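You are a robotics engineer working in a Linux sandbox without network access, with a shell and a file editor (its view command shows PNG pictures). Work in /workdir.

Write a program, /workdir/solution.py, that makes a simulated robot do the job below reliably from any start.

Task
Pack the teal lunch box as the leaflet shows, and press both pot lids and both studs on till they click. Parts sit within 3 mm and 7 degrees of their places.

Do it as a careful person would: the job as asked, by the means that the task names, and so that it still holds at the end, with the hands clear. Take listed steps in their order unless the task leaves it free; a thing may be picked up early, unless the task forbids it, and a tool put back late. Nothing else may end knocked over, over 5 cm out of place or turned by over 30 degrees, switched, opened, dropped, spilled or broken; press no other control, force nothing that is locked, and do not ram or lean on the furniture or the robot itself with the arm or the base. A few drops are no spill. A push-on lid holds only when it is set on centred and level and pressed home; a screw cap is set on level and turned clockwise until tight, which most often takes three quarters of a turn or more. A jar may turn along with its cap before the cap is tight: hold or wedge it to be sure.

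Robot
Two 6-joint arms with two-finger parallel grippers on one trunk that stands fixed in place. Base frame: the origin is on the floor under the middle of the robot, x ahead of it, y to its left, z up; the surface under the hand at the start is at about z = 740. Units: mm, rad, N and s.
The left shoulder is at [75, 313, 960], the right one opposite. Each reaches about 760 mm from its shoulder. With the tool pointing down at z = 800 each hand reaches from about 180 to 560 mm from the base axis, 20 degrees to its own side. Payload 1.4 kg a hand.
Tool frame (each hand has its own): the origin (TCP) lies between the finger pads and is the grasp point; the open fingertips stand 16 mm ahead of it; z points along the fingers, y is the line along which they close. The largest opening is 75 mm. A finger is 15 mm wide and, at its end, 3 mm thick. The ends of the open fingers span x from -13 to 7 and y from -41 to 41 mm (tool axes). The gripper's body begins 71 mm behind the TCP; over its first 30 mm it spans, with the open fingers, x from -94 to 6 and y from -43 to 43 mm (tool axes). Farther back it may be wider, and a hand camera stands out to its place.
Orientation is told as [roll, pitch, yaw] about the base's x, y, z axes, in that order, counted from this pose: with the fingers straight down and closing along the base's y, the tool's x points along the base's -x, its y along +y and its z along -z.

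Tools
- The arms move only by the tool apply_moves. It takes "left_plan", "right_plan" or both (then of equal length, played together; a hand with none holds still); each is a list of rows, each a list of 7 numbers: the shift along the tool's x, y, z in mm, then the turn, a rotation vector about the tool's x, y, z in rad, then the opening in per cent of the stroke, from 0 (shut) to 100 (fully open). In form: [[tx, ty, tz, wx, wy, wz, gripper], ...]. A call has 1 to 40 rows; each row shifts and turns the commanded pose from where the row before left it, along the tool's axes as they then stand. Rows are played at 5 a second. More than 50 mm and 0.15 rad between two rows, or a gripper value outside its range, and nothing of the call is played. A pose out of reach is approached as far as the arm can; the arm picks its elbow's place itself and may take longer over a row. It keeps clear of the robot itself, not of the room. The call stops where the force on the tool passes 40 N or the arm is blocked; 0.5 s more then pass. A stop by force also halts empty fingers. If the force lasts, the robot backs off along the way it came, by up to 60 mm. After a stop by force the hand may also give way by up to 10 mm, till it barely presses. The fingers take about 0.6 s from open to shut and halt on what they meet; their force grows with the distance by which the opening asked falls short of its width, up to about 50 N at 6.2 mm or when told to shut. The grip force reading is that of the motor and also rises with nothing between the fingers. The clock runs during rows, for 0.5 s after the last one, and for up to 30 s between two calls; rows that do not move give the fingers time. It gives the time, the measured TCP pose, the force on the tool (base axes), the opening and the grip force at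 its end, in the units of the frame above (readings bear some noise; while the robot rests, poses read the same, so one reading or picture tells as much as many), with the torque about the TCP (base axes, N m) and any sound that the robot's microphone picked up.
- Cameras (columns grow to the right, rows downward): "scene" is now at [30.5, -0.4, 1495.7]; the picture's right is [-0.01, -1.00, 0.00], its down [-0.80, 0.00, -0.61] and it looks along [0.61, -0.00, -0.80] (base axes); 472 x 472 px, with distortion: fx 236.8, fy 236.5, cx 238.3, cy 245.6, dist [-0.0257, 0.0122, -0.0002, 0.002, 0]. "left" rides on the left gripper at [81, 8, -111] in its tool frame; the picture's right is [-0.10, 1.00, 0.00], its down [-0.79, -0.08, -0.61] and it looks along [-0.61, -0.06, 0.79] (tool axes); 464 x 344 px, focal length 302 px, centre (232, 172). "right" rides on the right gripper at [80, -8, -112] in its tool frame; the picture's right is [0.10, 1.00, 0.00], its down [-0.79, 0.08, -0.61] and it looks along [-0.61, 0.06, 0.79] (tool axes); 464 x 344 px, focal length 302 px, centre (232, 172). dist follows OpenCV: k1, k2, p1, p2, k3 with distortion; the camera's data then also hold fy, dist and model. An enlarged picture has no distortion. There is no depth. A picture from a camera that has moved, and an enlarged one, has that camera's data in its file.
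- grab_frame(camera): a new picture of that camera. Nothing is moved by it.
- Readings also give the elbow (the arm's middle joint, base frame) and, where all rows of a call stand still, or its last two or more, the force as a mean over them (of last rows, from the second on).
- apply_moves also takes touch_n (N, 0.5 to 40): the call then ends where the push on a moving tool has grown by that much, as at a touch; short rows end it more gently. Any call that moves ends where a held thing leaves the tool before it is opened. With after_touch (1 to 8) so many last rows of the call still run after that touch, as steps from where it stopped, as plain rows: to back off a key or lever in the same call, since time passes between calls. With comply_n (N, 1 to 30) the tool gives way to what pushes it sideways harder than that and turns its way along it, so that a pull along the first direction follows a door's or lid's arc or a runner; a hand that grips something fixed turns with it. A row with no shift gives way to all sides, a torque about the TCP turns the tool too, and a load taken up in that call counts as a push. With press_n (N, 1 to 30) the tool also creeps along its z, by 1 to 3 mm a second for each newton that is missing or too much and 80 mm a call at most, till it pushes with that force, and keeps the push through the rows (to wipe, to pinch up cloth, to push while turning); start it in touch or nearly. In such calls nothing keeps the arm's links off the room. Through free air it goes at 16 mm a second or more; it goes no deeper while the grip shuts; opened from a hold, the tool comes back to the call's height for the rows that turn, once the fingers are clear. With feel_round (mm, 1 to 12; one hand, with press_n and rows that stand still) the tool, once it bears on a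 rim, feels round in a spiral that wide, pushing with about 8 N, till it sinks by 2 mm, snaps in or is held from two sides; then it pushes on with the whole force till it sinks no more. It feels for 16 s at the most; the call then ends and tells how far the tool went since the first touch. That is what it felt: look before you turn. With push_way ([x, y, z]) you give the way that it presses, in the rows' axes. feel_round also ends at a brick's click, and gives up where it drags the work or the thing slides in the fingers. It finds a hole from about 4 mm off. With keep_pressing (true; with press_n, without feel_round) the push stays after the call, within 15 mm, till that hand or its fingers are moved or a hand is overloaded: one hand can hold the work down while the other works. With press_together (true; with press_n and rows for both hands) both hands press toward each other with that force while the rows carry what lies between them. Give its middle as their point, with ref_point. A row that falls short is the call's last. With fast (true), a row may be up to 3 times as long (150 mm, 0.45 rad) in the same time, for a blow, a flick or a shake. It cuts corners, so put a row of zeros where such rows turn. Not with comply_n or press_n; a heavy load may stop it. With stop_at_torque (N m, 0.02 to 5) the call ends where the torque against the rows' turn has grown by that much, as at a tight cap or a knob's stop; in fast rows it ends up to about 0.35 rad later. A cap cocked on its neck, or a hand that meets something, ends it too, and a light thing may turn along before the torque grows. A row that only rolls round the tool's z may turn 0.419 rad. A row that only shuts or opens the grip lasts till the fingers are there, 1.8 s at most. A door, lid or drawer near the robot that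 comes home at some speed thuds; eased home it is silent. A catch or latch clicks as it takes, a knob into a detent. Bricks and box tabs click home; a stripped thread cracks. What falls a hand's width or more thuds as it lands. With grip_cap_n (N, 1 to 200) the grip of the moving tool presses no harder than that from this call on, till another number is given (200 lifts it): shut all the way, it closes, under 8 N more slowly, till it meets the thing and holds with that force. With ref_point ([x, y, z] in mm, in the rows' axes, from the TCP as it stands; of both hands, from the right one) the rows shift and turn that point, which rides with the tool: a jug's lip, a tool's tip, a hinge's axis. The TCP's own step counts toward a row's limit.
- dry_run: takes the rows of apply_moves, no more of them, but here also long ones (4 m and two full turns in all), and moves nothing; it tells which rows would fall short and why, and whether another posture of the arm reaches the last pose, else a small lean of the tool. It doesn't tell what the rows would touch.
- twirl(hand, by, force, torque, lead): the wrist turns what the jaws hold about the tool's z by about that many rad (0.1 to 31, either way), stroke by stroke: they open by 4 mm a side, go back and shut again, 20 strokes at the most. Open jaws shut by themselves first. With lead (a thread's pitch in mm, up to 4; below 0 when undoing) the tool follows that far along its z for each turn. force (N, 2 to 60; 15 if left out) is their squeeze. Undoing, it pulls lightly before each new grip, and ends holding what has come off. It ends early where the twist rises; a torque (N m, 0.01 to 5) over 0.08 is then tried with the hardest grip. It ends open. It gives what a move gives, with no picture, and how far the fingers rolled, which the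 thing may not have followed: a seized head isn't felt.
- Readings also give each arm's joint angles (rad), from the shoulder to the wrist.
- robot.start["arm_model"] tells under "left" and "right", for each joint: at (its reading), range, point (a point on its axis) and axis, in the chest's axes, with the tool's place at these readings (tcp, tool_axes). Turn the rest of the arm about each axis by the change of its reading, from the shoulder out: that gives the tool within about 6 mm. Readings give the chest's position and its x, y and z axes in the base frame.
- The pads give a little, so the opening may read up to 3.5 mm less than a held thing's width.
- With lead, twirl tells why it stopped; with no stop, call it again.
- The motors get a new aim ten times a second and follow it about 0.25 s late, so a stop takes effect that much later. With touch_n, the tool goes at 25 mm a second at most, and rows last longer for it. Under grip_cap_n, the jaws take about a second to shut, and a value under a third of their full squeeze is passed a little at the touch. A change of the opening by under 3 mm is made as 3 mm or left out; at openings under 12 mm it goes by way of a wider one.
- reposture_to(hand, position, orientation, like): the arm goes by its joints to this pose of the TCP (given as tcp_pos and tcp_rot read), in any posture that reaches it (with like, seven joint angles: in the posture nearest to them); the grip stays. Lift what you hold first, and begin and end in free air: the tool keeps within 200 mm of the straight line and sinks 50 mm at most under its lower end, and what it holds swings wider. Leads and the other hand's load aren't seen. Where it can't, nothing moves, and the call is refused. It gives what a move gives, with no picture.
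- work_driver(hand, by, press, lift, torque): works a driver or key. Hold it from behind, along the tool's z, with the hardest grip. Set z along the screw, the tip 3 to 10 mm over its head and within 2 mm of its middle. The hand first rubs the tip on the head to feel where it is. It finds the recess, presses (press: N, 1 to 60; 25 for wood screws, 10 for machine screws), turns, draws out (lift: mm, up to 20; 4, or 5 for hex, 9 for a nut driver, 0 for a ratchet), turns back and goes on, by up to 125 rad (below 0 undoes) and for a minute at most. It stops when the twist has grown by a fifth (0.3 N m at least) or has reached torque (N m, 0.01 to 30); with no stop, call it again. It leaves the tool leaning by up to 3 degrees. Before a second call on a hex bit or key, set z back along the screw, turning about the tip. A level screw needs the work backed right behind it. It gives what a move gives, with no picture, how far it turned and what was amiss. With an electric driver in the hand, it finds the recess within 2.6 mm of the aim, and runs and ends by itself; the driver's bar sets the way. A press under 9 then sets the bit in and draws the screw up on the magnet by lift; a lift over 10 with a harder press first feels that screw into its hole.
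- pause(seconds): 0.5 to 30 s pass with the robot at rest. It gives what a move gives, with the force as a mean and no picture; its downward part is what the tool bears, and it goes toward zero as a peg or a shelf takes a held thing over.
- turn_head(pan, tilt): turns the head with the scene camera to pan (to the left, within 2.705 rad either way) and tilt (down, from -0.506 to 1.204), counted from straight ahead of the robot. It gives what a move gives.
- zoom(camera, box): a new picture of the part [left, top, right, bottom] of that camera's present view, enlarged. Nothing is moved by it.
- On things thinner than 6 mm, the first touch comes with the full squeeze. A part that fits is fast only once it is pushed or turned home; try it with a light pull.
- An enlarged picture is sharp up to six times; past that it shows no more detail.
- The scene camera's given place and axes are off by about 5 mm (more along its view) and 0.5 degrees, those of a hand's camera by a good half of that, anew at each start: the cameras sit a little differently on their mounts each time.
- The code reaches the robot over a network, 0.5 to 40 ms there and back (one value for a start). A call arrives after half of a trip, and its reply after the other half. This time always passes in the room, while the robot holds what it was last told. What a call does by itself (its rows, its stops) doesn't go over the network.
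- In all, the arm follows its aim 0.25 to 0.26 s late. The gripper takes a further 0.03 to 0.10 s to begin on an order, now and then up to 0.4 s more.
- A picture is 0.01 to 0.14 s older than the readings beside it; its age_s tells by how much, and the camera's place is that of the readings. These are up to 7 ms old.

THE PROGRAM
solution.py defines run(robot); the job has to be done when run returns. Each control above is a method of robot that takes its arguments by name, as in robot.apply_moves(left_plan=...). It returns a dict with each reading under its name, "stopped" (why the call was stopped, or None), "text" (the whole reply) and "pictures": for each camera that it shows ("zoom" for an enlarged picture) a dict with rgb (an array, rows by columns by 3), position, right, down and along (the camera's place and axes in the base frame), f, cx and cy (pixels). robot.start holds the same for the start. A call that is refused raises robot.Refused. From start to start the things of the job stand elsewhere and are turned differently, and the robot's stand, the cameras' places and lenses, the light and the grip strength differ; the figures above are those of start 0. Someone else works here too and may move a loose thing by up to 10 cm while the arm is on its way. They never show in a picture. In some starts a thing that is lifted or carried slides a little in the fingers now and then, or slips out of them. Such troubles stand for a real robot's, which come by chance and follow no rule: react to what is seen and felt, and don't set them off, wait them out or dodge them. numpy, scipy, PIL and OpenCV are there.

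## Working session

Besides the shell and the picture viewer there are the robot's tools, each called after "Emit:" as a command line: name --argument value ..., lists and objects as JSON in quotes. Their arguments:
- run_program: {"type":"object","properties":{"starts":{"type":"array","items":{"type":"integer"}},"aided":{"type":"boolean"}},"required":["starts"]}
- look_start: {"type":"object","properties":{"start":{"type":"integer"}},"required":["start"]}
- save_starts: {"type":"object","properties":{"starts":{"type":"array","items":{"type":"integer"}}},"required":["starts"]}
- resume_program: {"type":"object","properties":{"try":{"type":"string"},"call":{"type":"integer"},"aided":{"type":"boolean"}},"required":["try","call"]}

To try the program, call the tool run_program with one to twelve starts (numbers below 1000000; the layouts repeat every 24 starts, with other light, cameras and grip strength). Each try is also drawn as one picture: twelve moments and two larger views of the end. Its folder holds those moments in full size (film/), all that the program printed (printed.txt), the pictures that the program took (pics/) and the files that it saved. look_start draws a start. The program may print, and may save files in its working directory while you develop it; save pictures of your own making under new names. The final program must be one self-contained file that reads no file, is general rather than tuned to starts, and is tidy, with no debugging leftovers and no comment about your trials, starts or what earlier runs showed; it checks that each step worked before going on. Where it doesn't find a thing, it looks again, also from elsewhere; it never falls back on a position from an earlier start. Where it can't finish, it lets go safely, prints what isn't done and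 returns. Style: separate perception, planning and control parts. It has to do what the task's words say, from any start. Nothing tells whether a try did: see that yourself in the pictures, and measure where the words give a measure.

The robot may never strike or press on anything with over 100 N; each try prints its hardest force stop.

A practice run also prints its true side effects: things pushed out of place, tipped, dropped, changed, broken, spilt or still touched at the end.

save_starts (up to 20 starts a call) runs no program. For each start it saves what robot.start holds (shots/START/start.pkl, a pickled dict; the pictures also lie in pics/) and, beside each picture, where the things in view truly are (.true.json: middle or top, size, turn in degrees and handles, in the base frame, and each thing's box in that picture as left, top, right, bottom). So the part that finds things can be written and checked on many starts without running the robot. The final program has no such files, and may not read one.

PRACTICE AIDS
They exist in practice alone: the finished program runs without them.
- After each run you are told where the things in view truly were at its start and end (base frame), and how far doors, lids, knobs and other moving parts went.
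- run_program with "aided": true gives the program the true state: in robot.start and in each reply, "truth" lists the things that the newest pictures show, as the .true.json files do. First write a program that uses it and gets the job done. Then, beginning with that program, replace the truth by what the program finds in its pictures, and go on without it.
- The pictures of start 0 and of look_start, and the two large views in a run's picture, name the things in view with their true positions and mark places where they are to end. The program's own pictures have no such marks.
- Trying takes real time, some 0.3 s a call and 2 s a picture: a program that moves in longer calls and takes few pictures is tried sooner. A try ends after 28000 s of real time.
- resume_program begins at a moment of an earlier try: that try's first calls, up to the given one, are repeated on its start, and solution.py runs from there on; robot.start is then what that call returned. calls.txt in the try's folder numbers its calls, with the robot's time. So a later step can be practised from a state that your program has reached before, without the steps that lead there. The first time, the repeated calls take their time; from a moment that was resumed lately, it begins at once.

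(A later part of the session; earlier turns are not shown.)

```bash
cd /workdir; cat src/c_parts.py; sed -n 1,200p src/d_vision.py
```

```text
# ----------------------------------------------------------------------------------------------
# The parts, as convex pieces in their own axes (mm)
# ----------------------------------------------------------------------------------------------

TABLE = 740.0
ROUND = 24  # a round part is treated as having this many like sides
PEEL = "green pale"  # so thin a skin that the flesh shows just inside its edge


@dataclass(eq=False)
class Kind:
    """Shape, colours and handling of one kind of thing."""
    name: str
    size: tuple  # of the block or cylinder about the origin that the fingers take
    colours: str  # the names of those that its surface shows
    sides: int = 2  # how many turns about z leave it looking the same
    two_way: bool = True  # the same upside down
    topples: bool = True  # may lie on its side or its top even before it is handled
    squeeze: float = 25.0  # N
    outlines: list = field(default_factory=list)  # (corners, colour, style of the edge)
    solids: list = field(default_factory=list)  # (Solid, colour)
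    seats: list = field(default_factory=list)  # (kind, pose) of what it is made to hold
    mark: np.ndarray = None  # rows of points on the one end that has oats on it or is hollow

    def solid(self, corners, colour=None):
        self.solids.append((Solid(corners), colour))
        return self

    def outline(self, corners, colour, style="outer"):
        self.outlines.append((corners, colour, style))
        return self

    def piece(self, corners, colour):
        return self.solid(corners, colour).outline(corners, colour)

    def joined(self, parts):
        """The kind of thing that this one makes with other kinds in their poses on it."""
        whole = replace(self, outlines=list(self.outlines), solids=list(self.solids))
        for kind, T in parts:
            whole.outlines += [(apply(T, corners), colour, style) for corners, colour, style in kind.outlines]
            whole.solids += [(Solid(apply(T, solid.corners)), colour) for solid, colour in kind.solids]
        return whole

    def squashed(self, axis, share):
        """The same, pressed to a share of its width along an axis."""
        squash = pose(np.eye(3) - (1 - share) * np.outer(axis, axis))
        return replace(self, outlines=[], solids=[]).joined([(self, squash)])

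    @cached_property
    def corners(self):
        points = np.vstack([solid.corners for solid, _ in self.solids])
        return points[ConvexHull(points).vertices]

    @cached_property
    def skin(self):
        return np.vstack([surface_points(solid.corners, np.clip(self.radius / 8, 5, 10)) for solid, _ in self.solids])

    @property
    def soft(self):
        return self.squeeze == GENTLE

    @cached_property
    def radius(self):
        return np.linalg.norm(self.corners, axis=1).max()

    @cached_property
    def symmetries(self):
        return np.array([spin(EZ, 360 * k / self.sides) @ spin(EX, flip)
                         for flip in (0, 180)[:1 + self.two_way] for k in range(self.sides)])

    @cached_property
    def rests(self):
        """The ways in which it can lie on a level top, upright first."""
        lying = [spin(EX, 90)] + [spin(EY, 90)] * (self.sides == 2) + [spin(EX, 180)] * (not self.two_way)
        return [T for T in [np.eye(4)] + lying if self.steadiness(T) > 0.15]

    def steadiness(self, T):
        """Its least width over its height, in a pose."""
        sizes = np.ptp(apply(T, self.corners), axis=0)
        return sizes[:2].min() / sizes[2]

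    def odds(self, T):
        """A handicap for a pose in which a thing that stands steady is not upright."""
        if T[2, 2] > 0.5:
            return 0.0
        return -0.06 * (self.steadiness(np.eye(4)) > 0.5) if self.topples else -0.15

    def standing(self, T, level):
        """T raised or lowered so that the thing's lowest point is at that level."""
        return raised(T, level - apply(T, self.corners)[:, 2].min())

    def likest(self, goal, T):
        """Of all poses in which the thing looks as it does at the goal, the nearest to T."""
        goal = max(goal @ self.symmetries, key=lambda other: np.sum(other[:3, :3] * T[:3, :3]))
        return pose(turn_onto(T[:3, 2], goal[:3, 2]) @ T[:3, :3], goal[:3, 3]) if self.sides == ROUND else goal


def brick(name, size, colour, edge, **traits):
    return Kind(name, size, colour, **traits).piece(block(*map(both, size), edge), colour)


def drum(name, width, height, colour, edge, **traits):
    kind = Kind(name, (width, width, height), colour, sides=ROUND, **traits)
    return kind.piece(cylinder(width / 2, both(height), edge, count=36), colour)


def hollow(radius, z):
    """Rings about the rim of a hollow end, from well inside to its outer edge."""
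    return np.array([ring(radius + out, z, 48) for out in (-9, *np.arange(-5, 2.6, 0.5))])


def make_sandwich():
    kind = Kind("sandwich", (52, 52, 46), "crumb ham green", sides=4, squeeze=GENTLE)
    kind.piece(block(both(51), both(51), both(12), 2.0), "bread glare")
    for way in (-1, 1):
        kind.piece(block(both(51), both(51), sorted((way * 11, way * 23)), 3.1), "bread glare")
        kind.piece(np.vstack([rectangle(both(width), both(width), way * z, 1.0)
                              for width, z in ((53, 6.2), (53, 7.8), (52, 10.7))]), "ham green")
        kind.outline(rectangle(both(49.4), both(49.4), way * 22.15, 2.2), "bread glare", "crease")
    return kind


def make_flapjack():
    kind = Kind("flapjack", (48, 32, 43), "brown", two_way=False, squeeze=GENTLE)
    kind.mark = np.array([[(x, y, 21.5) for x in range(-18, 19, 2)] for y in range(-10, 11, 2)])
    return kind.piece(block(both(47.4), both(31.8), both(43), 3.0), "brown crumb")


def make_cucumber():
    kind = Kind("cucumber", (34.7, 34.7, 44), PEEL, ROUND, squeeze=GENTLE)
    skin = cylinder(17.35, both(44), 0.0, count=36)
    kind.solid(skin, "green").outline(skin, PEEL)
    return kind.outline(ring(15.9, 22.05), "flesh glare").outline(ring(15.9, -22.05), "flesh glare")


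def make_pot(colour, filling):
    kind = Kind(colour + " pot", (52, 52, 42), f"{colour} {filling}", ROUND, two_way=False, topples=False, squeeze=15.0)
    kind.piece(np.vstack([ring(26, 21), ring(24.7, -20), ring(23.7, -21)]), colour).mark = hollow(24.3, 21)
    return kind.outline(ring(24.3, 21.05), kind.colours, "crease")


def make_pot_lid(colour):
    return drum(colour + " pot lid", 58, 12, colour, 0.8, two_way=False, topples=False, squeeze=35.0,
                mark=hollow(26.5, -6))


def make_stud():
    kind = Kind("stud", (20, 20, 20), "lime", sides=ROUND, two_way=False, squeeze=40.0)
    kind.piece(np.vstack([ring(r, z, 24) for r, z in ((10.5, 3), (10.5, 7.6), (7.5, 9.1), (3, 10))]), "lime green")
    kind.piece(cylinder(9.3, (-10, 3), count=24), "lime green")
    kind.mark = np.array([ring(r, -10, 24) for r in (1.0, 2.0, 3.0, 6.2, 7.2)])
    return kind.outline(ring(4.5, -10.05, 24), "lime green", "dark")


def make_lid():
    """The clear lid; its origin is in the middle of the handle's bar."""
    kind = Kind("clear lid", (68.7, 13.2, 11.2), "lime", two_way=False, topples=False, squeeze=45.0)
    kind.piece(block(both(69.8), both(13.6), both(11.6), 3.3), "lime")
    kind.solid(block(both(217), both(146), (-LID_DROP, -19.6)), "clear")
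    for way in (-1, 1):
        kind.piece(block(sorted((way * 25.1, way * 34.9)), both(13.6), (-19.6, -4.6), 1.0), "lime")
        kind.piece(cylinder(12, (-LID_DROP, EYELET - LID_DROP), centre=(way * PEG_X, 0), count=24), "lime")
    return kind


def make_box():
    """The lunch box; its origin is on the table under its middle, and x points to the pots' end."""
    kind = Kind("lunch box", (217.8, 146, RIM), "teal", sides=1, two_way=False, topples=False)
    shell = [rectangle(both(217.8 - 2 * inset), both(146 - 2 * inset), z, 6.0)
             for z, inset in ((0, 7), (0.9, 3.5), (3.5, 0.9), (7, 0), (RIM - 1.2, 0), (RIM, 1.2))]
    kind.outline(np.vstack(shell), "teal")
    kind.outline(rectangle(both(211.9), both(140.6), RIM, 1.0), "teal", "dark")
    kind.solid(block(both(215), both(144), (0, FLOOR)), "teal")
    for x in (-41.9, -22.9, 42.1):
        kind.solid(block((x - 1.4, x + 1.4), both(141), (0, PARTITION)), "teal")
        kind.outline(rectangle((x - 1.4, x + 1.4), both(142), PARTITION), "teal", "bright")
    for way in (-1, 1):
        kind.solid(block(sorted((way * 105.9, way * 108.8)), both(144), (0, RIM)), "teal")
        kind.solid(block(both(215), sorted((way * 70.3, way * 73)), (0, RIM)), "teal")
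        kind.piece(block(sorted((way * 107.6, way * 135)), both(27.4), (RIM - 5, RIM), 1.0, 1.5), "teal")
        kind.piece(np.vstack([cylinder(3.9, (RIM, PEG - 2), centre=(way * PEG_X, 0), count=16),
                              ring(2.6, PEG, 16, (way * PEG_X, 0))]), "teal")
        kind.outline(ring(30.3, COLLAR, centre=(POT_X, way * POT_Y)), "teal", "bright")
        kind.outline(ring(26.5, COLLAR, centre=(POT_X, way * POT_Y)), "teal", "dark")
        rings = np.array([ring(r, z, 10, (POT_X, way * POT_Y)) for r in (27.9, 30.3) for z in (FLOOR, COLLAR)])
        for k in range(10):
            kind.solid(rings[:, (k - 1, k)].reshape(-1, 3), "teal")
    return kind


def make_board(name, sides):
    kind = Kind(name, (308.6, 228, BOARD), "white", sides=sides, two_way=False, topples=False)
    return kind.piece(block(both(308.6), both(228), (0, BOARD), 1.0), "white")


def make_food_board():
    """The board with the dividers' rack and the ice pack's stand."""
    kind = make_board("food board", sides=1)
    kind.piece(block((75.5, 149.2), (3.8, 96.2), (BOARD, 22.8)), "wood")
    kind.piece(block((-134.4, 15.2), (74.8, 102), (BOARD, 20.5)), "wood")
    kind.seats = [(DIVIDER, shift(112, y, 35)) for y in (15, 50, 85)] + [(ICE_PACK, shift(-60, 88.5, 35))]
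    return kind


GENTLE = 3.5  # N, a squeeze that leaves no dent in soft food
FLOOR, COLLAR, PARTITION, RIM, PEG = 4.0, 15.6, 32.4, 34.0, 49.7  # heights in the box
BOARD, PEG_X, POT_X, POT_Y, LID_DROP, EYELET = 10.0, 122.1, 74.7, 35.0, 50.4, 3.8

DIVIDER = brick("divider", (60, 2.8, 49.4), "lime", 0.8)
ICE_PACK = brick("ice pack", (137.5, 14.8, 50), "blue", 3.0, squeeze=40.0)
CHEESE = replace(brick("cheese", (48, 32, 44), "yellow bread", 2.0, squeeze=GENTLE), colours="yellow butter")
SANDWICH, CUCUMBER, FLAPJACK = make_sandwich(), make_cucumber(), make_flapjack()
RED_POT, YELLOW_POT = make_pot("red", "jam"), make_pot("yellow", "bread")
RED_LID, YELLOW_LID = make_pot_lid("red"), make_pot_lid("yellow")
STUD, CLEAR_LID, BOX = make_stud(), make_lid(), make_box()
FOOD_BOARD, LID_BOARD = make_food_board(), make_board("lid board", sides=2)


@dataclass(eq=False)
class Seat:
    """The place of one part, in the box or on the part in another seat."""
    kind: Kind
    pose: np.ndarray
    entry: float = 0.0  # of a close fit: how far above its place the part is first guided
    snap: float = 0.0  # of a push fit: how far above its place it begins to bear
    base: "Seat" = None

    def __str__(self):
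        return self.kind.name

    @property
    def place(self):
        """Its pose in the box."""
        return self.pose if self.base is None else self.base.pose @ self.pose


def seat_in_box(kind, x, y, entry=0.0, yaw=0.0, level=FLOOR, snap=0.0):
    return Seat(kind, kind.standing(shift(x, y, 0) @ spin(EZ, yaw), level), entry, snap)


POTS = [seat_in_box(kind, POT_X, y, entry=11.6) for kind, y in ((RED_POT, -POT_Y), (YELLOW_POT, POT_Y))]
CONTENTS = [
    *(seat_in_box(DIVIDER, x, y, entry=30) for x, y in ((-74.6, 0), (9.6, 24), (9.6, -24))),
    seat_in_box(ICE_PACK, -32.4, 0, entry=30, yaw=90),
    *(seat_in_box(SANDWICH, -74.5, y) for y in (36.8, -36.8)),
    *(seat_in_box(kind, 9.6, y) for kind, y in ((CHEESE, -48), (CUCUMBER, 0), (FLAPJACK, 48))),
    *POTS,
    *(Seat(lid, shift(0, 0, 18), 9.0, 2.0, pot) for lid, pot in zip((RED_LID, YELLOW_LID), POTS)),
]
LEAFLET = CONTENTS + [
    seat_in_box(CLEAR_LID, 0, 0, entry=16, level=RIM),
    *(seat_in_box(STUD, x, 0, entry=12, level=RIM + EYELET, snap=4.0) for x in (-PEG_X, PEG_X)),
]

COUNTER = np.array([(x, y, z) for z in (TABLE, 905) for x, y in (  # the kitchen's worktop, from the table's middle
    (500, -532), (20, -532), (-55, -550), (-112, -585), (-152, -650), (-175, -760), (-175, -1200), (500, -1200))])
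PLATFORM = block((-200, 152), (-480, 480), (815, 895))  # the slab that carries the arms

# A finger from tip to root, in the tool's axes: z, least x, most x, inner face, outer face (y beyond the opening).
FINGER = np.array([(16, -3.5, 5.35, 0.2, 2.05), (14.5, -4.1, 6.15, -0.35, 2.65), (11, -5.4, 4.95, -0.9, 4.05),
                   (6, -10.4, 4.9, -0.75, 5.0), (0, -16.5, 4.9, -0.55, 6.05), (-8, -24.2, 5.2, 0.0, 7.15),
                   (-14, -29.4, 5.9, 0.3, 8.35), (-22, -35.9, 6.1, 0.7, 11.6), (-32, -44, 6.1, 1.1, 15.7),
                   (-42, -52.2, 5.75, 1.55, 20.4), (-50, -58.8, 4.55, 1.9, 24.4)])
PALM = block((-94, 7), both(128), (-135, -52))
CAMERA = np.vstack([rectangle((0, x), both(44), z) for x, z in ((84, -94), (104, -120), (104, -135))])
WRIST = cylinder(45, (-215, -135), centre=(-44, 0), count=12)
STROKE = 75.0


def fingers(width, slices=(0, 2, 4, 6, 8, 10)):
    """The pieces of both fingers between those slices, at an opening."""
    return [np.array([(x, way * (width / 2 + y), z) for z, x0, x1, y0, y1 in FINGER[first:last + 1]
                      for x in (x0, x1) for y in (y0, y1)])
            for way in (-1, 1) for first, last in itertools.pairwise(slices)]


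def make_fingertips():
    kind = Kind("fingertips", (60, STROKE, 40), "black")
    for piece in fingers(STROKE, range(8)):
        kind.piece(piece, "black")
    return kind


FINGERTIPS = make_fingertips()
# ----------------------------------------------------------------------------------------------
# Perception: fitting a thing's outline to a picture
# ----------------------------------------------------------------------------------------------

TABLE_TINT = np.array([180.0, 140.0, 100.0])  # pictures are balanced so that the table has this colour
COLOURS = {  # hue (degrees), saturation and value, each as lowest, highest and the width of the fade beyond
    "teal": ((162, 197, 12), (0.25, 1, 0.12), (0.06, 9, 0.04)),
    "blue": ((201, 224, 6), (0.3, 1, 0.12), (0.25, 9, 0.1)),
    "lime": ((61, 105, 7), (0.45, 1, 0.2), (0.25, 9, 0.1)),
    "green": ((58, 125, 8), (0.42, 1, 0.2), (0.05, 0.75, 0.15)),
    "pale": ((52, 100, 6), (0.13, 0.42, 0.06), (0.35, 9, 0.1)),
    "flesh": ((50, 73, 7), (0.13, 0.42, 0.4), (0.26, 9, 0.08)),
    "red": ((-16, 16, 6), (0.4, 1, 0.2), (0.22, 9, 0.1)),
    "jam": ((-22, 8, 6), (0.4, 1, 0.2), (0.2, 9, 0.1)),
    "yellow": ((37, 54, 3), (0.52, 1, 0.16), (0.4, 9, 0.12)),
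    "butter": ((34, 54, 2.5), (0.42, 0.6, 0.06), (0.9, 9, 0.08)),
    "brown": ((22, 34, 3), (0.72, 1, 0.14), (0.25, 0.9, 0.1)),
    "bread": ((34, 52, 3.5), (0.22, 0.68, 0.08), (0.4, 9, 0.1)),
    "crumb": ((34, 52, 2.5), (0.2, 0.42, 0.06), (0.7, 9, 0.1)),
    "glare": ((24, 50, 3), (0.17, 0.3, 0.04), (0.72, 9, 0.08)),
    "ham": ((-15, 20, 4), (0.3, 0.8, 0.1), (0.3, 1.1, 0.1)),
    "wood": ((26, 42, 4), (0.45, 0.9, 0.1), (0.35, 1.1, 0.1)),
    "white": ((-30, 330, 1), (0, 0.22, 0.07), (0.62, 9, 0.15)),
}


def window(x, low, high, fade):
    return np.clip((x - low) / fade + 1, 0, 1) * np.clip((high - x) / fade + 1, 0, 1)


def likeness(rgb, colours):
    """How well (0 to 1) balanced colours fit any of the named ones."""
    hue, saturation, value = cv2.split(cv2.cvtColor(np.float32(rgb) / 255, cv2.COLOR_RGB2HSV))
    channels = (hue + 30) % 360 - 30, saturation, value
    return np.max([np.prod([window(x, *limits) for x, limits in zip(channels, COLOURS[colour])], axis=0)
                   for colour in colours.split()], axis=0)


@cache
def akin(colours, others):
    """Whether two sets of named colours can look the same."""
    return any(all(a[0] < b[1] and b[0] < a[1] for a, b in zip(COLOURS[one], COLOURS[other]))
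               for one in colours.split() for other in others.split() if one in COLOURS and other in COLOURS)


def unveiled(profiles):
    """Rows of colours that are seen through the clear lid, as they would be without it."""
    return (profiles - 0.92 * profiles.min(axis=(1, 2), keepdims=True)) * 2.2


@dataclass(eq=False)
class View:
    """A picture without distortion, and where its camera is believed to be."""
    rgb: np.ndarray
    focal: float
    centre: np.ndarray
    pose: np.ndarray
    in_the_way: list = field(default_factory=list)  # the solids of the robot and its load, placed from the camera

    @property
    def screens(self):
        return [(self.pose @ T, solid, colour) for T, solid, colour in self.in_the_way]

    def screen(self, solids):
        self.in_the_way += [(inverse(self.pose) @ T, solid, colour) for T, solid, colour in solids]

    @property
    def eye(self):
        return self.pose[:3, 3]

    def project(self, points):
        local = (points - self.eye) @ self.pose[:3, :3]
        return local[..., :2] / np.maximum(local[..., 2:], 1.0) * self.focal + self.centre, local[..., 2]

    def in_front(self, corners):
        """Of a convex piece, the part that lies in front of the camera."""
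        depth = (corners - self.eye) @ self.pose[:3, 2] - 25.0
        front = depth > 0
        a, b = corners[front, None], corners[None, ~front]
        share = depth[front, None] / (depth[front, None] - depth[None, ~front])
        return np.vstack([corners[front], (a + (b - a) * share[..., None]).reshape(-1, 3)])

    def rays(self, pixels):
        """The steps along the pixels' lines of sight for one unit of depth."""
        flat = (np.asarray(pixels, float) - self.centre) / self.focal
        return flat @ self.pose[:3, :2].T + self.pose[:3, 2]

    def at_level(self, pixels, level):
        rays = self.rays(pixels)
        return self.eye + rays * (level - self.eye[2]) / np.minimum(rays[..., 2:], -1e-3)

    def density(self, pixel):
        """Pixels to a millimetre, for a thing on the table that shows there."""
        return self.focal / self.project(self.at_level(pixel, TABLE + 20))[1]

    def covers(self, pixels, border=4):
        return ((pixels > border) & (pixels < np.array(self.rgb.shape[1::-1]) - border)).all(axis=-1)

    def sample(self, pixels):
        return cv2.remap(self.rgb, np.float32(pixels - 0.5), None, cv2.INTER_LINEAR, borderMode=cv2.BORDER_REPLICATE)


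def placed_solids(kind, T):
    return [(T, solid, colour) for solid, colour in kind.solids]


def robot_solids(pieces, T=np.eye(4)):
    return [(T, Solid(piece), "robot") for piece in pieces]


def in_line(view, solids, middle, radius):
    """Those of the solids that may overlap a ball in the picture."""
    if not solids:
        return []
    offsets = np.array([T[:3, :3] @ solid.centre + T[:3, 3] for T, solid, _ in solids] + [middle]) - view.eye
    sizes = np.array([solid.radius for _, solid, _ in solids] + [radius]) + 20
    cones = np.arcsin(np.minimum(sizes / np.linalg.norm(offsets, axis=1), 1))
    apart = np.arccos(np.clip(unit(offsets[:-1]) @ unit(offsets[-1]), -1, 1))
    return list(itertools.compress(solids, apart < cones[:-1] + cones[-1]))


def first_met(view, solids, points, margin=0.0, clear=False):
    """The colour of the first opaque (or clear) solid on each line of sight, and its distance over the point's."""
    colours, shares = np.full(len(points), "", object), np.full(len(points), np.inf)
    rays = unit(points - view.eye)
    for T, solid, colour in (item for item in solids if (item[2] == "clear") == clear):
        offset = apply(T, solid.centre) - view.eye
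        near = np.flatnonzero(offset @ offset - (rays @ offset) ** 2 < (solid.radius + margin + 1) ** 2)
        if len(near):
            back = inverse(T)
            share = solid.entry(apply(back, view.eye), apply(back, points[near]), margin)
            first = share < shares[near]
            colours[near[first]], shares[near[first]] = colour, share[first]
    return colours, shares


def contour(view, corners, spacing):
    """Points along the outline of a convex piece as the camera sees it, and their outward normals in the picture."""
    corners = view.in_front(corners)
    pixels, depth = view.project(corners)
    hull = cv2.convexHull(np.float32(pixels), returnPoints=False).ravel() if len(corners) else []
    if len(hull) < 3:
        return np.zeros((0, 3)), np.zeros((0, 2))
    following = np.roll(hull, -1)
    sides = pixels[following] - pixels[hull]
    lengths = np.linalg.norm(sides, axis=1)
    ends = np.cumsum(lengths)
    run = np.arange(spacing / 2, ends[-1], spacing)
    side = np.searchsorted(ends, run)
    a, b, share = hull[side], following[side], 1 - (ends[side] - run) / lengths[side]
    share = (share * depth[a] / (share * depth[a] + (1 - share) * depth[b]))[:, None]
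    return corners[a] * (1 - share) + corners[b] * share, unit(sides[side, ::-1] * (1, -1))


class Edges:
    """The edge points that a thing in a given pose should show, and what the picture has across each of them."""

    def __init__(self, view, kind, T, others, coarse=False):
        self.view = view
        scale = view.focal / max(view.project(T[:3, 3])[1], 50.0)
        spacing = np.clip(kind.radius * scale / 12, 2.5, 7.0)
        outlines = [(*contour(view, apply(T, corners), spacing), colour, style)
                    for corners, colour, style in kind.outlines if style in ("outer", "crease") or not coarse]
        points, normals = (np.vstack([outline[k] for outline in outlines]) for k in (0, 1))
        colours, styles = (np.repeat([outline[k] for outline in outlines], [len(o[0]) for o in outlines])
                           for k in (2, 3))
        pixels, depth = view.project(points)
        outer = styles == "outer"
        beside = view.eye + view.rays(pixels + 0.8 * normals * outer[:, None]) * (depth[:, None] - 1.5)
        keep, blends = view.covers(pixels), np.zeros(len(points), bool)  # blends: a like colour lies behind
        own, screens = placed_solids(kind, T), view.screens
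        for solids, margin in ((screens, 1.5), (own, -0.2), (others, 0.3)):
            met, share = first_met(view, solids, beside[keep], margin)
            blends[keep] |= outer[keep] & np.fromiter(map(akin, met, colours[keep]), bool)
            keep[keep] = (share > 1) & ~((met == colours[keep]) & outer[keep] & (solids is own))
        keep &= ~blends | (colours != PEEL)
        if len({colour for _, colour in kind.solids}) > 1:  # a piece of which a mere sliver shows has no clear edge
            met, _ = first_met(view, own, view.eye + view.rays(pixels - 3 * normals)[keep])
            keep[keep] = met == colours[keep]
        self.pixels, self.normals, self.colours, self.styles, self.blends = (
            a[keep] for a in (pixels, normals, colours, styles, blends))
        self.veiled = first_met(view, screens + own + others, beside[keep], clear=True)[1] < 1
        self.scale, self.unlit = scale, None  # unlit: too dark to tell, once it is measured
        across = self.normals @ view.pose[:3, :2].T
        lean = np.sum(self.normals * (self.pixels - view.centre), axis=1, keepdims=True) / view.focal
        gradient = (across - lean * view.pose[:3, 2]) * view.focal / depth[keep, None]
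        self.jacobian = np.c_[gradient, np.cross(points[keep] - T[:3, 3], gradient)]  # pixels per nudge of T

    def __len__(self):
        return len(self.pixels)

    def measure(self, reach):
        """Offsets across each edge point (pixels), and how much each of them looks like that edge (0 to 1)."""
        steps = np.arange(-int(2 * reach) - 7, int(2 * reach) + 8) / 2
        lines = self.pixels[:, None] + steps[:, None] * self.normals[:, None]
        along = self.normals[:, None, ::-1] * (1, -1)
        profile = sum(self.view.sample(lines + k * along) for k in (-1.2, 0, 1.2)) / 3
        self.unlit = profile[:, len(steps) // 2 - 6:len(steps) // 2 + 7].max(axis=(1, 2)) < 50
        profile[self.veiled] = unveiled(profile[self.veiled])
        slope = 2 * gaussian_filter1d(profile, 1.4, axis=1, order=1)
```

```bash
cd /workdir; cat dev/cu2.py; cat dev/pq3.py; cat dev/pq.py; cat tmp/A.txt tmp/B.txt
```

```text
"""cu2.py SECTION RUN..: redo the looks of a section; quality and error of its thing"""
from rp import *
sec=int(sys.argv[1]);K=LEAFLET[sec].kind;rows={'scene':[],'hand':[],'held':[]}
for name in sys.argv[2:]:
    R=Run(name);txt=open(f'../runs/{name}/trace.txt').read();part=''.join(re.findall(rf'(== {sec} .*?)(?=\n== (?!{sec} ))',txt,re.S))
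    for n in [int(m) for m in re.findall(r'(?:look|inspect)#(\d+)',part)]:
        TRACE.clear();TRACE.append('');FITS.clear();j,v=R.redo(n);truth={}
        for k in range(n,j.robot.n+1):
            for u in R.calls[k].get('truth') or []: truth[(u['name'],tuple(u['centre']))]=u
        j.robot.truth=list(truth.values());BOXTRUE[0]=None
        for t in j.world.things:
            if t.kind.name!=K.name or t.packed is not None: continue
            a=[a for a in j.arms.values() if a.load is t]
            if a:
                m=re.search(r'held\[\w+ (\d+)',' '.join(TRACE));q=int(m[1]) if m else None;e=error(t,a[0].pose@t.grip);key='held'
            elif t in j.eyes.fits: q=j.eyes.fits[t].quality*100;e=error(t,t.pose);key='scene' if R.looks[n]['hand']=='scene' else 'hand'
            else: continue
            m=re.search(r'ERR\[(.*)\]',e)
            if q is not None and q<47: print(name,n,key,round(q),FITS)
            if q is not None: rows[key].append((q,np.linalg.norm(np.array(m[1].split(),float)[:2]) if m and j.world.box in j.eyes.fits and j.eyes.fits[j.world.box].count>200 else np.nan))
for k,r in rows.items():
    r=np.array(r);print(k,len(r),'q',np.sort(r[:,0])[:12].round().astype(int),'mean %.0f'%r[:,0].mean(),'err',np.sort(r[np.isfinite(r[:,1]),1])[::-1][:8].round(1),'mean %.2f'%np.nanmean(r[:,1]))
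from rp import *
import rp
V=lambda s:np.array(s.split(),float);D={};part=int(sys.argv[1])
VAR={'now':((48,32,43),3.0,0),'small':((47.6,31.6,42.6),3.0,0),'edge4':((48,32,43),4.0,0),'thin':((48,31.2,43),3.0,0),'short':((47.3,32,43),3.0,0),'low':((48,32,42.2),3.0,-.4),'high':((48,32,44),3.0,.5)}
for f in sorted(glob.glob('/workdir/runs/0[23][0-9]_*/trace.txt'))[part::2]:
    run=f.split('/')[3]
    if int(run[:3])<23: continue
    R=None
    for sec in open(f).read().split('\n== '):
        m=re.search(r'look#(\d+) (\w) held\[True[^\n]*ERR\[([^\]]*)\][^\n]*\n(?:   settle[^\n]*\n)?   place',sec)
        if not(m and 'take fla' in sec) or np.abs(V(m[3])).max()>6: continue
        R=R or Run(run);n=int(m[1]);h='left' if m[2]=='l' else 'right'
        for name,(size,edge,dz) in VAR.items():
            FLAPJACK.outlines[:]=[(block(*map(both,size),edge)+(0,0,dz),'brown crumb','outer')]
            j=R.job(n);a=j.arms[h];a.load.spread=HELD*1.0;j.eyes.look(a);TRACE.clear()
            e=V(re.search(r'ERR\[([^\]]*)\]',error(a.load,a.pose@a.load.grip))[1]);x=unit(a.pose[:3,0]*(1,1,0));y=np.cross(EZ,x)
            D.setdefault(name,[]).append([e@x,e@y,e[2]])
pickle.dump(D,open(f'../tmp/pq{part}.pkl','wb'))
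"""placement quality of soft food in aided runs (base axes)"""
import re,glob,sys,numpy as np
np.set_printoptions(precision=1,suppress=True)
V=lambda s:np.array(s.split(),float)
D={}
for f in sorted(glob.glob('/workdir/runs/0[23][0-9]_*/trace.txt')):
    if int(f.split('/')[3][:3])<int(sys.argv[1]): continue
    for sec in open(f).read().split('\n== '):
        m=re.search(r'held\[True.*?ERR\[([^\]]*)\][^\n]*\n   place.*?-> True lag \[([^\]]*)\]\n  inspect[^\n]*ERR\[([^\]]*)\][^\n]*\n  sits \w+ \[([^\]]*)\]',sec,re.S);t=re.search(r'take (\w\w\w)\d? (\w)\w+ at .*? w(\d+)',sec)
        if not(m and t): continue
        herr=V(re.findall(r'ERR\[([^\]]*)\]',sec[:sec.rindex('-> True lag')])[-1])[:2]
        lag,err,s=V(m[2]),V(m[3]),V(m[4]);seen=np.array([s[1],-s[0]]);true=seen-err[:2]
        if np.abs(true).max()>6: continue
        D.setdefault((t[1],t[2],t[3]),[]).append(np.r_[true,lag,herr,err[:2],true-(lag[:2]-herr),sec[sec.rindex('   place'):].count('look#')])
for k,v in sorted(D.items()):
    v=np.array(v)
    if len(v)>2:
        print(k,len(v),'r>2:%d r>2.5:%d'%tuple((np.linalg.norm(v[:,:2],axis=1)>x).sum() for x in(2,2.5)),' '.join(f'{n}{v[:,a:b].mean(0)}±{v[:,a:b].std(0)}' for n,a,b in(('true',0,2),('lag',2,5),('heldERR',5,7),('inspERR',7,9),('release',9,11),('looks',11,12))))
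023_start10 023_start29 023_start6 023_start7 024_start0 024_start11 024_start2 024_start4
027_start12 027_start13 027_start14 027_start15 034_start64 034_start71 034_start60 029_start18 032_start22
```

```bash
cd /workdir; sed -n 200,420p src/d_vision.py; cat src/f_eyes.py
```

```text
        slope = 2 * gaussian_filter1d(profile, 1.4, axis=1, order=1)
        inner, outer = (sum(np.roll(profile, way * k, axis=1) for k in (3, 4, 5, 6)) / 4 for way in (1, -1))
        strength, match = np.linalg.norm(slope, axis=2), np.zeros(profile.shape[:2])
        for colour, style in set(zip(self.colours, self.styles)):
            rows = (self.colours == colour) & (self.styles == style)
            if colour == "black":
                match[rows] = window(inner[rows].max(2) / (outer[rows].max(2) + 1), 0, 0.62, 0.15) * window(
                    np.ptp(inner[rows], axis=2), 0, 45, 15) * window(outer[rows].max(2), 70, 999, 25)
                continue
            inside = likeness(inner[rows], colour)
            outside = likeness(outer[rows], colour.replace("bread", "crumb"))  # shaded wood is like bread
            if style == "outer":
                match[rows] = inside * (1 - np.where(self.blends[rows, None], 0.3, 0.8) * outside)
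            elif style == "crease":
                match[rows] = inside
            else:
                match[rows] = inside * outside
                strength[rows] = np.maximum(slope[rows].sum(axis=2) * (-0.55 if style == "bright" else 0.55), 0)
        before, after = np.roll(strength, 1, axis=1), np.roll(strength, -1, axis=1)
        peak = (strength >= before) & (strength > after)
        offsets = steps + 0.25 * (before - after) / np.minimum(before - 2 * strength + after, -1e-6) * peak
        score = peak * match * window(strength, 5, 999, 3.5) * (0.6 + 0.4 * np.minimum(strength / 25, 1))
        return offsets[:, 7:-7], score[:, 7:-7]


@dataclass(eq=False)
class Fit:
    """A pose fitted to a picture. The picture's cost of a nudge x of it is x.information.x - 2 pull.x."""
    pose: np.ndarray
    quality: float = 0.0  # the share of its edge points that the picture bears out
    count: int = 0
    information: np.ndarray = None
    pull: np.ndarray = None
    surprise: float = 0.0  # its squared distance from the expected pose, in deviations

    @property
    def support(self):
        """The edge points that it explains beyond chance, less a toll for being unlikely."""
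        return (self.quality - 0.2) * self.count - 4 * np.log1p(self.surprise / 4)

    @property
    def sound(self):
        """Whether it is taken for the thing; the more edge points, the smaller a share of them will do."""
        return self.quality > min(0.5, 0.33 + 17 / (self.count + 1))


def fit_outline(view, kind, expected, spread, others, start=None):
    """The likeliest pose of a thing, given the picture and a prior of that mean and covariance."""
    T, stiffness = expected if start is None else start, np.linalg.inv(spread)
    others, reach = in_line(view, others, T[:3, 3], kind.radius), None
    for _ in range(6):
        edges = Edges(view, kind, T, others, coarse=reach is None or reach > 6)
        if len(edges) < 10:
            return Fit(T, count=len(edges))
        J, rows = edges.jacobian, np.arange(len(edges))
        finest = max(1.5, 0.7 * edges.scale)
        reach = reach or np.clip(2.5 * np.sqrt(np.sum(J @ spread * J, axis=1).mean()), 2 * finest, 24)
        offsets, score = edges.measure(reach + 1)
        step, drift = np.zeros(6), difference(T, expected)
        for width in np.maximum(reach * np.array([0.7, 0.55, 0.4, 0.3]), 0.6 * finest):
            misses = offsets - (J @ step)[:, None]
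            best = (score * np.exp(-0.5 * (misses / width) ** 2)).argmax(axis=1)
            offset, miss, found = offsets[rows, best], misses[rows, best], score[rows, best]
            weight = found / (1 + (2 * miss / width) ** 2) / (0.7 * width) ** 2
            information = J.T @ (J * weight[:, None])
            step = np.linalg.solve(information + stiffness, J.T @ (weight * offset) - stiffness @ drift)
        T, miss = nudged(T, step), offset - J @ step
        if reach <= finest:
            break
        reach = max(reach / 2, finest)
    borne_out = window(found, 0.35, 1, 0.25) * window(np.abs(miss), 0, 0.45 * finest, 0.45 * finest)
    share = np.where(edges.unlit, 0.15, np.where(edges.blends | (edges.styles != "outer"), 0.4, 1.0))
    drift = difference(T, expected)
    return Fit(T, borne_out @ share / (share.sum() + 3), len(edges), information, J.T @ (weight * miss),
               drift @ stiffness @ drift)


def best_fit(view, kind, expected, spread, others, tries):
    """Fit from the expected pose and, while that leaves doubt, from so many other likely poses."""
    best, chance = fit_outline(view, kind, expected, spread, others), np.random.default_rng(0)
    for k in range(tries if best.count >= 10 else 0):
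        if best.quality < 0.8:
            start = nudged(best.pose if k % 2 else expected, chance.multivariate_normal(np.zeros(6), 0.4 * spread))
            best = max(best, fit_outline(view, kind, expected, spread, others, start), key=lambda fit: fit.support)
    return best


def oats(rgb):
    """Above zero if the colours on a flapjack's face show the oats."""
    return 0.75 - likeness(rgb, "brown").mean()


def groove(rgb):
    """Above zero if the colours on rings about a rim show a hollow: shade within it, and a brighter edge."""
    light, chroma = rgb.sum(axis=2) + 1, np.ptp(rgb, axis=2) + 10
    shade = 1 - light[1:9].min(axis=0) / light[0]
    edge = (1 - np.minimum.accumulate(chroma[1:]) / chroma[1:]).max(axis=0)
    return np.median(shade) + min(np.median(edge), 0.12) - 0.15


def bore(rgb):
    """Above zero if the colours on rings about the middle of a face show a hole."""
    light = rgb.sum(axis=2) + 1
    return 0.85 - light[:3].mean() / np.median(light[3:])


def marked(view, kind, T, others):
    """Above zero if the picture shows the mark on one end of a thing where it is in that pose; zero if it is hidden."""
    test, least = {FLAPJACK: (oats, 0.2), STUD: (bore, 0.3)}.get(kind, (groove, 0.4))  # how squarely it must show
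    points = apply(T, kind.mark)
    pixels, _ = view.project(points)
    seen = view.covers(pixels).all(axis=0) & (first_met(view, view.screens + others, points[-1], 1.0)[1] > 1)
    facing = unit(points.mean(axis=(0, 1)) - T[:3, 3]) @ unit(view.eye - T[:3, 3])
    return test(view.sample(pixels)[:, seen]) if facing > least and seen.mean() > 0.5 else 0.0


def right_way_round(view, kind, T, others):
    """T, or T turned end for end, whichever the picture shows by the mark."""
    return T if kind.mark is None else max(T, T @ spin(EX, 180), key=lambda U: marked(view, kind, U, others))


def silhouette(view, kind, T, shape, origin=(0, 0), scale=1.0, own=False):
    """A mask of the thing in a part of the picture; with own, less the wooden pieces."""
    mask = np.zeros(shape, np.uint8)
    for corners, colour, style in kind.outlines:
        pixels, _ = view.project(view.in_front(apply(T, corners)))
        if style == "outer" and len(pixels) and np.ptp(corners, axis=0).all():
            hull = cv2.convexHull(np.int32(((pixels - origin) * scale - 0.5) * 8))
            cv2.fillConvexPoly(mask, hull, int(not own or colour != "wood"), shift=3)
    return mask


def blobs_of(view, kind, evidence):
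    """Patches in a map of a thing's colours that are large enough for it, as their middles and half sizes."""
    mask = cv2.morphologyEx(np.uint8(evidence > 0.5), cv2.MORPH_OPEN, np.ones((3, 3), np.uint8))
    _, labels, stats, middles = cv2.connectedComponentsWithStats(mask)
    for label, (left, top, width, height, area) in enumerate(stats[1:], 1):
        density = view.density(middles[label])
        least = 0.25 * np.prod(sorted(kind.size)[:2]) * density ** 2
        if area > least:
            pixels = np.argwhere(labels[top:top + height, left:left + width] == label)[:, ::-1]
            parts = np.ceil(np.array([width, height]) / (3.2 * kind.radius * density))  # one that is too large is split
            cells = np.int32(pixels * parts / (width, height)) @ (1, 1000)
            for part in (pixels[cells == cell] + (left, top) for cell in np.unique(cells)):
                if len(part) > least:
                    yield (part.min(axis=0) + part.max(axis=0)) / 2, np.ptp(part, axis=0) / 2


class Patch:
    """The part of a map of a thing's colours about one blob, to be matched with the thing's silhouettes."""

    def __init__(self, view, kind, evidence, middle, extent):
        self.view, self.kind, self.middle, density = view, kind, middle, view.density(middle)
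        self.scale = min(1.0, 44 / (np.sqrt(np.prod(sorted(kind.size)[1:])) * density))
        self.half = int(1.25 * kind.radius * density * self.scale) + 4
        size = np.int32(2 * (extent * self.scale + 1.3 * self.half)) + 1
        self.origin = middle - size / 2 / self.scale
        M = np.c_[np.eye(2) * self.scale, -self.origin * self.scale + (self.scale - 1) / 2]
        self.map = cv2.warpAffine(cv2.blur(evidence, (int(1 / self.scale + 0.5),) * 2), M, tuple(size))

    def match(self, turned, ground):
        """How well the thing matches in that turn, and its pose on the ground where it matches best."""
        view, half, height = self.view, self.half, self.kind.standing(turned, 0)[2, 3]
        spot = view.at_level(self.middle, ground(view.at_level(self.middle, TABLE + height)) + height)
        inside = silhouette(view, self.kind, pose(turned[:3, :3], spot), (2 * half,) * 2,
                            self.middle - half / self.scale, self.scale, own=True)
        around = cv2.dilate(inside, np.ones((7, 7), np.uint8)) - inside
        template = np.float32(inside / max(inside.sum(), 1) - 0.8 * around / max(around.sum(), 1))
        _, score, _, corner = cv2.minMaxLoc(cv2.matchTemplate(self.map, template, cv2.TM_CCORR))
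        pixel = self.origin + (np.array(corner) + half) / self.scale
        return score, pose(turned[:3, :3], view.at_level(pixel, ground(view.at_level(pixel, spot[2])) + height))

    def best(self, turns, ground, count):
        """The best matches among those turns that are unlike each other, as (score, pose)."""
        found = []
        for score, T in sorted((self.match(turned, ground) for turned in turns), key=lambda match: -match[0]):
            if score > 0.15 and len(found) < count and all(gap(T, self.kind.likest(U, T))[1] > 25 for _, U in found):
                found.append((score, T))
        return found

    def resting(self, rests, ground):
        """The best matches for each of those ways of resting."""
        kind, found = self.kind, []
        for rest in rests:
            span = 360 / kind.sides if abs(rest[2, 2]) > 0.5 else 180 if kind.two_way else 360
            found += self.best([spin(EZ, yaw) @ rest for yaw in np.arange(0, span, 10 if span > 20 else 20)], ground, 2)
        return found


# ----------------------------------------------------------------------------------------------
# Perception: taking pictures and learning from them
# ----------------------------------------------------------------------------------------------

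PINCH = 9.0  # how far ahead of the TCP the pads bear
HELD = spread_of((1.5, 0.6, 1.5), (2, 1, 2))  # about the pads, in the tool's axes
TURNED = spread_of(0, (0, 3, 0))  # more, for what lay aslant or has met an edge
SLID = spread_of((4, 1, 4), (3, 10, 3))


class Eyes:
    def __init__(self, robot, world):
        self.robot, self.world = robot, world
        self.head = Mount(spread_of((0.01, 0.01, 8), (0.6, 0.6, 0.001)))  # its other errors merely shift the frame
        self.tints = {camera: [] for camera in ("scene", *HANDS)}
        self.overview, self.last = None, None  # the scene camera's plain view, and the newest near view
        self.fits = {}  # of the things in that view
        self.missed = set()  # things that a hand's picture should have shown, since the last survey
        self.unclear = set()  # things that were missed though they had not moved

    def view(self, camera, picture, mount):
        """A picture with its colours balanced and its camera placed."""
        rgb, tints = picture["rgb"], self.tints[camera]
        tint = table_tint(rgb[:, rgb.shape[1] // 4:-rgb.shape[1] // 4] if camera == "scene" else rgb)
        tints += [] if tint is None else [tint]
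        gain = TABLE_TINT / np.median(tints, axis=0) if tints else 1.0
        view = View(np.float32(rgb * gain), picture["f"], np.array([picture["cx"], picture["cy"]]),
                    mount.camera(mount.state))
        view.screen(robot_solids([PLATFORM]))
        return view

    def face_table(self):
        self.robot.turn_head(pan=0.0, tilt=1.0)
        picture = self.robot.grab_frame(camera="scene")["pictures"]["scene"]
        centre = np.array([picture["cx"], picture["cy"]])
        self.overview = View(picture["rgb"], picture["f"], centre, given_pose(picture))

    def enlarged(self, points, times):
        """One picture of the scene camera, enlarged so many times, that takes in all the points."""
        side = len(self.overview.rgb)
        pixels, size = self.overview.project(points)[0].clip(0, side), int(side / times)
        starts = []
        for low, high in zip(pixels.min(axis=0), pixels.max(axis=0)):
            count = max(int(np.ceil((high - low - 8) / (size - 8))), 1)
            firsts = np.linspace(low, high - size, count) if count > 1 else np.array([(low + high - size) / 2])
            starts.append([int(first) for first in firsts.clip(0, side - size)])
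        picture = stitch([self.robot.zoom(camera="scene", box=[u, v, u + size, v + size])["pictures"]["zoom"]
                          for v in starts[1] for u in starts[0]])
        self.head.given = given_pose(picture)
        return self.view("scene", picture, self.head)

    def survey(self):
        """Check all places from above, and search for what is lost. The arms must be out of the way."""
        world, view = self.world, self.enlarged(block((140, 780), (-620, 720), (TABLE, TABLE + 50)), 3.75)
        if not world.known():
            for thing in world.fixtures:  # one by one, as the bare board's outline also fits the other
                Search(world, view, spread_of((0, 0, 10), 0.6)).find([thing])
            for thing in world.known():
                thing.pose, thing.spread = thing.kind.standing(levelled(thing.pose), TABLE), LYING_FLAT
        for thing in world.known():
            thing.spread = thing.spread + 2 * JOGGED
        for thing, fit in world.follow(view, self.head, world.known()).items():
            if fit.count > 25 and fit.quality < 0.3:
                thing.lose(thing.pose)
        self.unclear |= self.missed & set(world.known())
        self.missed = set()
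        Search(world, view).find(world.lost())

    def inspect(self, thing):
        """Look closely from above at a thing, or at the box if it is there. Gives the things that are borne out."""
        box = self.world.box
        subject = box if box.pose is not None and gap(box.pose, thing.pose)[0] < box.kind.radius + 10 else thing
        return self.learn(self.enlarged(apply(subject.pose, subject.kind.corners), 5.6), self.head)

    def look(self, arm, gauge=False, partner=None, grip=True):
        """Learn from a hand's picture, in which a partner's hand may show. Gives the things that it bears out."""
        mount = arm.mount
        picture = self.robot.grab_frame(camera=arm.hand)["pictures"][arm.hand]
        mount.arrive(mount.kinematics.joints(given_pose(picture) @ inverse(arm.given_eye)))
        view = self.view(arm.hand, picture, mount)
        if gauge:
            self.gauge(view, mount)
        tool, seen = view.pose @ inverse(mount.eye), set()
        view.screen(robot_solids([PALM, *fingers(arm.gape)], tool))
        if partner is not None:
            view.screen(robot_solids([PALM, CAMERA, *fingers(partner.gape)], partner.pose))
        if arm.load is not None:
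            seen |= {arm.load} if grip and self.follow_load(view, tool, arm.load, arm.width) else set()
            view.screen(placed_solids(arm.load.kind, tool @ arm.load.grip))
        return seen | self.learn(view, mount)

    def learn(self, view, mount):
        fits = self.world.follow(view, mount, self.in_sight(view))
        self.missed |= {thing for thing, fit in fits.items() if fit.count > 70 and fit.quality < 0.2} - self.unclear
        self.last, self.fits = view, fits
        seen = {thing for thing, fit in fits.items() if fit.sound}
        for thing in seen:
            thing.doubtful &= mount is self.head
            if thing.spot is not None:  # it was lost once, and may have tumbled
                thing.pose = right_way_round(view, thing.kind, thing.pose, self.world.solids(but=thing))
        return seen

    def reconsider(self, thing):
        """Tells whether the newest picture shows a thing leaning otherwise than believed, or on another side."""
        believed, spread = thing.pose, thing.spread
        if not (thing.kind.soft or thing.kind is STUD):
            return False
        thing.pose = thing.spot = None
        hint = Guess(believed, spread + JOGGED, 0.03 + thing.kind.odds(believed))
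        Search(self.world, self.last, hints=[hint]).find([thing])
        if thing.pose is not None:
            distance, angle = gap(thing.kind.likest(thing.pose, believed), believed)
            if distance < 15 and angle > 10:
                return True
        thing.pose, thing.spread, thing.doubtful = believed, spread, False
        return False

    def in_sight(self, view):
        """The known things that are near and in a picture, the best landmarks first."""
        def nearness(thing):
            pixels, _ = view.project(view.in_front(apply(thing.pose, thing.kind.corners)))
            inside = (len(pixels) and (pixels.max(axis=0) > 20).all()
                      and (pixels.min(axis=0) < np.array(view.rgb.shape[1::-1]) - 20).all())
            return np.linalg.norm(thing.pose[:3, 3] - view.eye) - thing.kind.radius if inside else np.inf

        near = sorted((thing for thing in self.world.known() if nearness(thing) < view.focal), key=nearness)[:9]
        return sorted(near, key=lambda thing: thing is not self.world.box)

    def gauge(self, view, mount):
        """Refine the camera's place on the tool from the outline of the open fingers."""
        alone = View(view.rgb, view.focal, view.centre, mount.eye)
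        alone.screen(robot_solids([PALM, *fingers(STROKE, (7, 8, 10))]))
        fit = best_fit(alone, FINGERTIPS, np.eye(4), mount.eye_spread, [], 6)
        if fit.quality > 0.4:
            mount.eye = inverse(fit.pose) @ mount.eye
            mount.eye_spread = np.linalg.inv(np.linalg.inv(mount.eye_spread) + 0.1 * fit.information)
            view.pose = mount.camera(mount.state)

    def follow_load(self, view, tool, thing, opening):
        """Refine how a thing sits in the fingers. Tells whether it is seen there."""
        kind, expected, pinch = thing.kind, tool @ thing.grip, apply(tool, PINCH * EZ)
        if kind.soft:
            kind = kind.squashed(thing.grip[1, :3], np.clip((opening + 0.3) / thing.width, 0.7, 1))
        A = lever(expected[:3, 3] - pinch) @ block_diag(tool[:3, :3], tool[:3, :3])
        down, others = np.r_[tool[:3, 1] * tool[2, 1] - EZ, 0, 0, 0], self.world.solids()  # the way it would slide
        spread, slack = A @ (thing.spread + 0.03 * HELD) @ A.T, A @ SLID @ A.T + 50 * np.outer(down, down)
        fit = best_fit(view, kind, expected, A @ (HELD + thing.spread) @ A.T / 1.5, others, 3)
        if fit.quality < 0.7:
            slid = best_fit(view, kind, nudged(expected, 5 * down), slack, others, 16)
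            gripped = (np.abs(apply(inverse(slid.pose), pinch)) < np.array(kind.size) / 2 + 6).all()
            if gripped and slid.sound and slid.support > fit.support + 0.12 * fit.count:
                fit, spread = slid, spread + slack
        if fit.quality < 0.35:
            return False
        T, after, misfit = blended(expected, spread, fit)
        if misfit > 20:
            T, after, _ = blended(expected, spread + slack, fit)
        thing.grip, thing.spread = inverse(tool) @ T, np.linalg.solve(A, np.linalg.solve(A, after).T)
        return True


def blended(expected, spread, fit):
    """The pose and spread that agree best with a prior and a fit, and how far those disagree.

    The errors of an outline's points are not independent, and are larger where few of them are borne out.
    """
    trust, stiffness = 0.003 + 0.05 * window(fit.quality, 0.85, 1, 0.45) ** 2, np.linalg.inv(spread)
    offset, after = difference(expected, fit.pose), np.linalg.inv(trust * fit.information + stiffness)
    step = after @ (trust * fit.pull + stiffness @ offset)
    return nudged(fit.pose, step), after, offset @ stiffness @ (offset - step)
```

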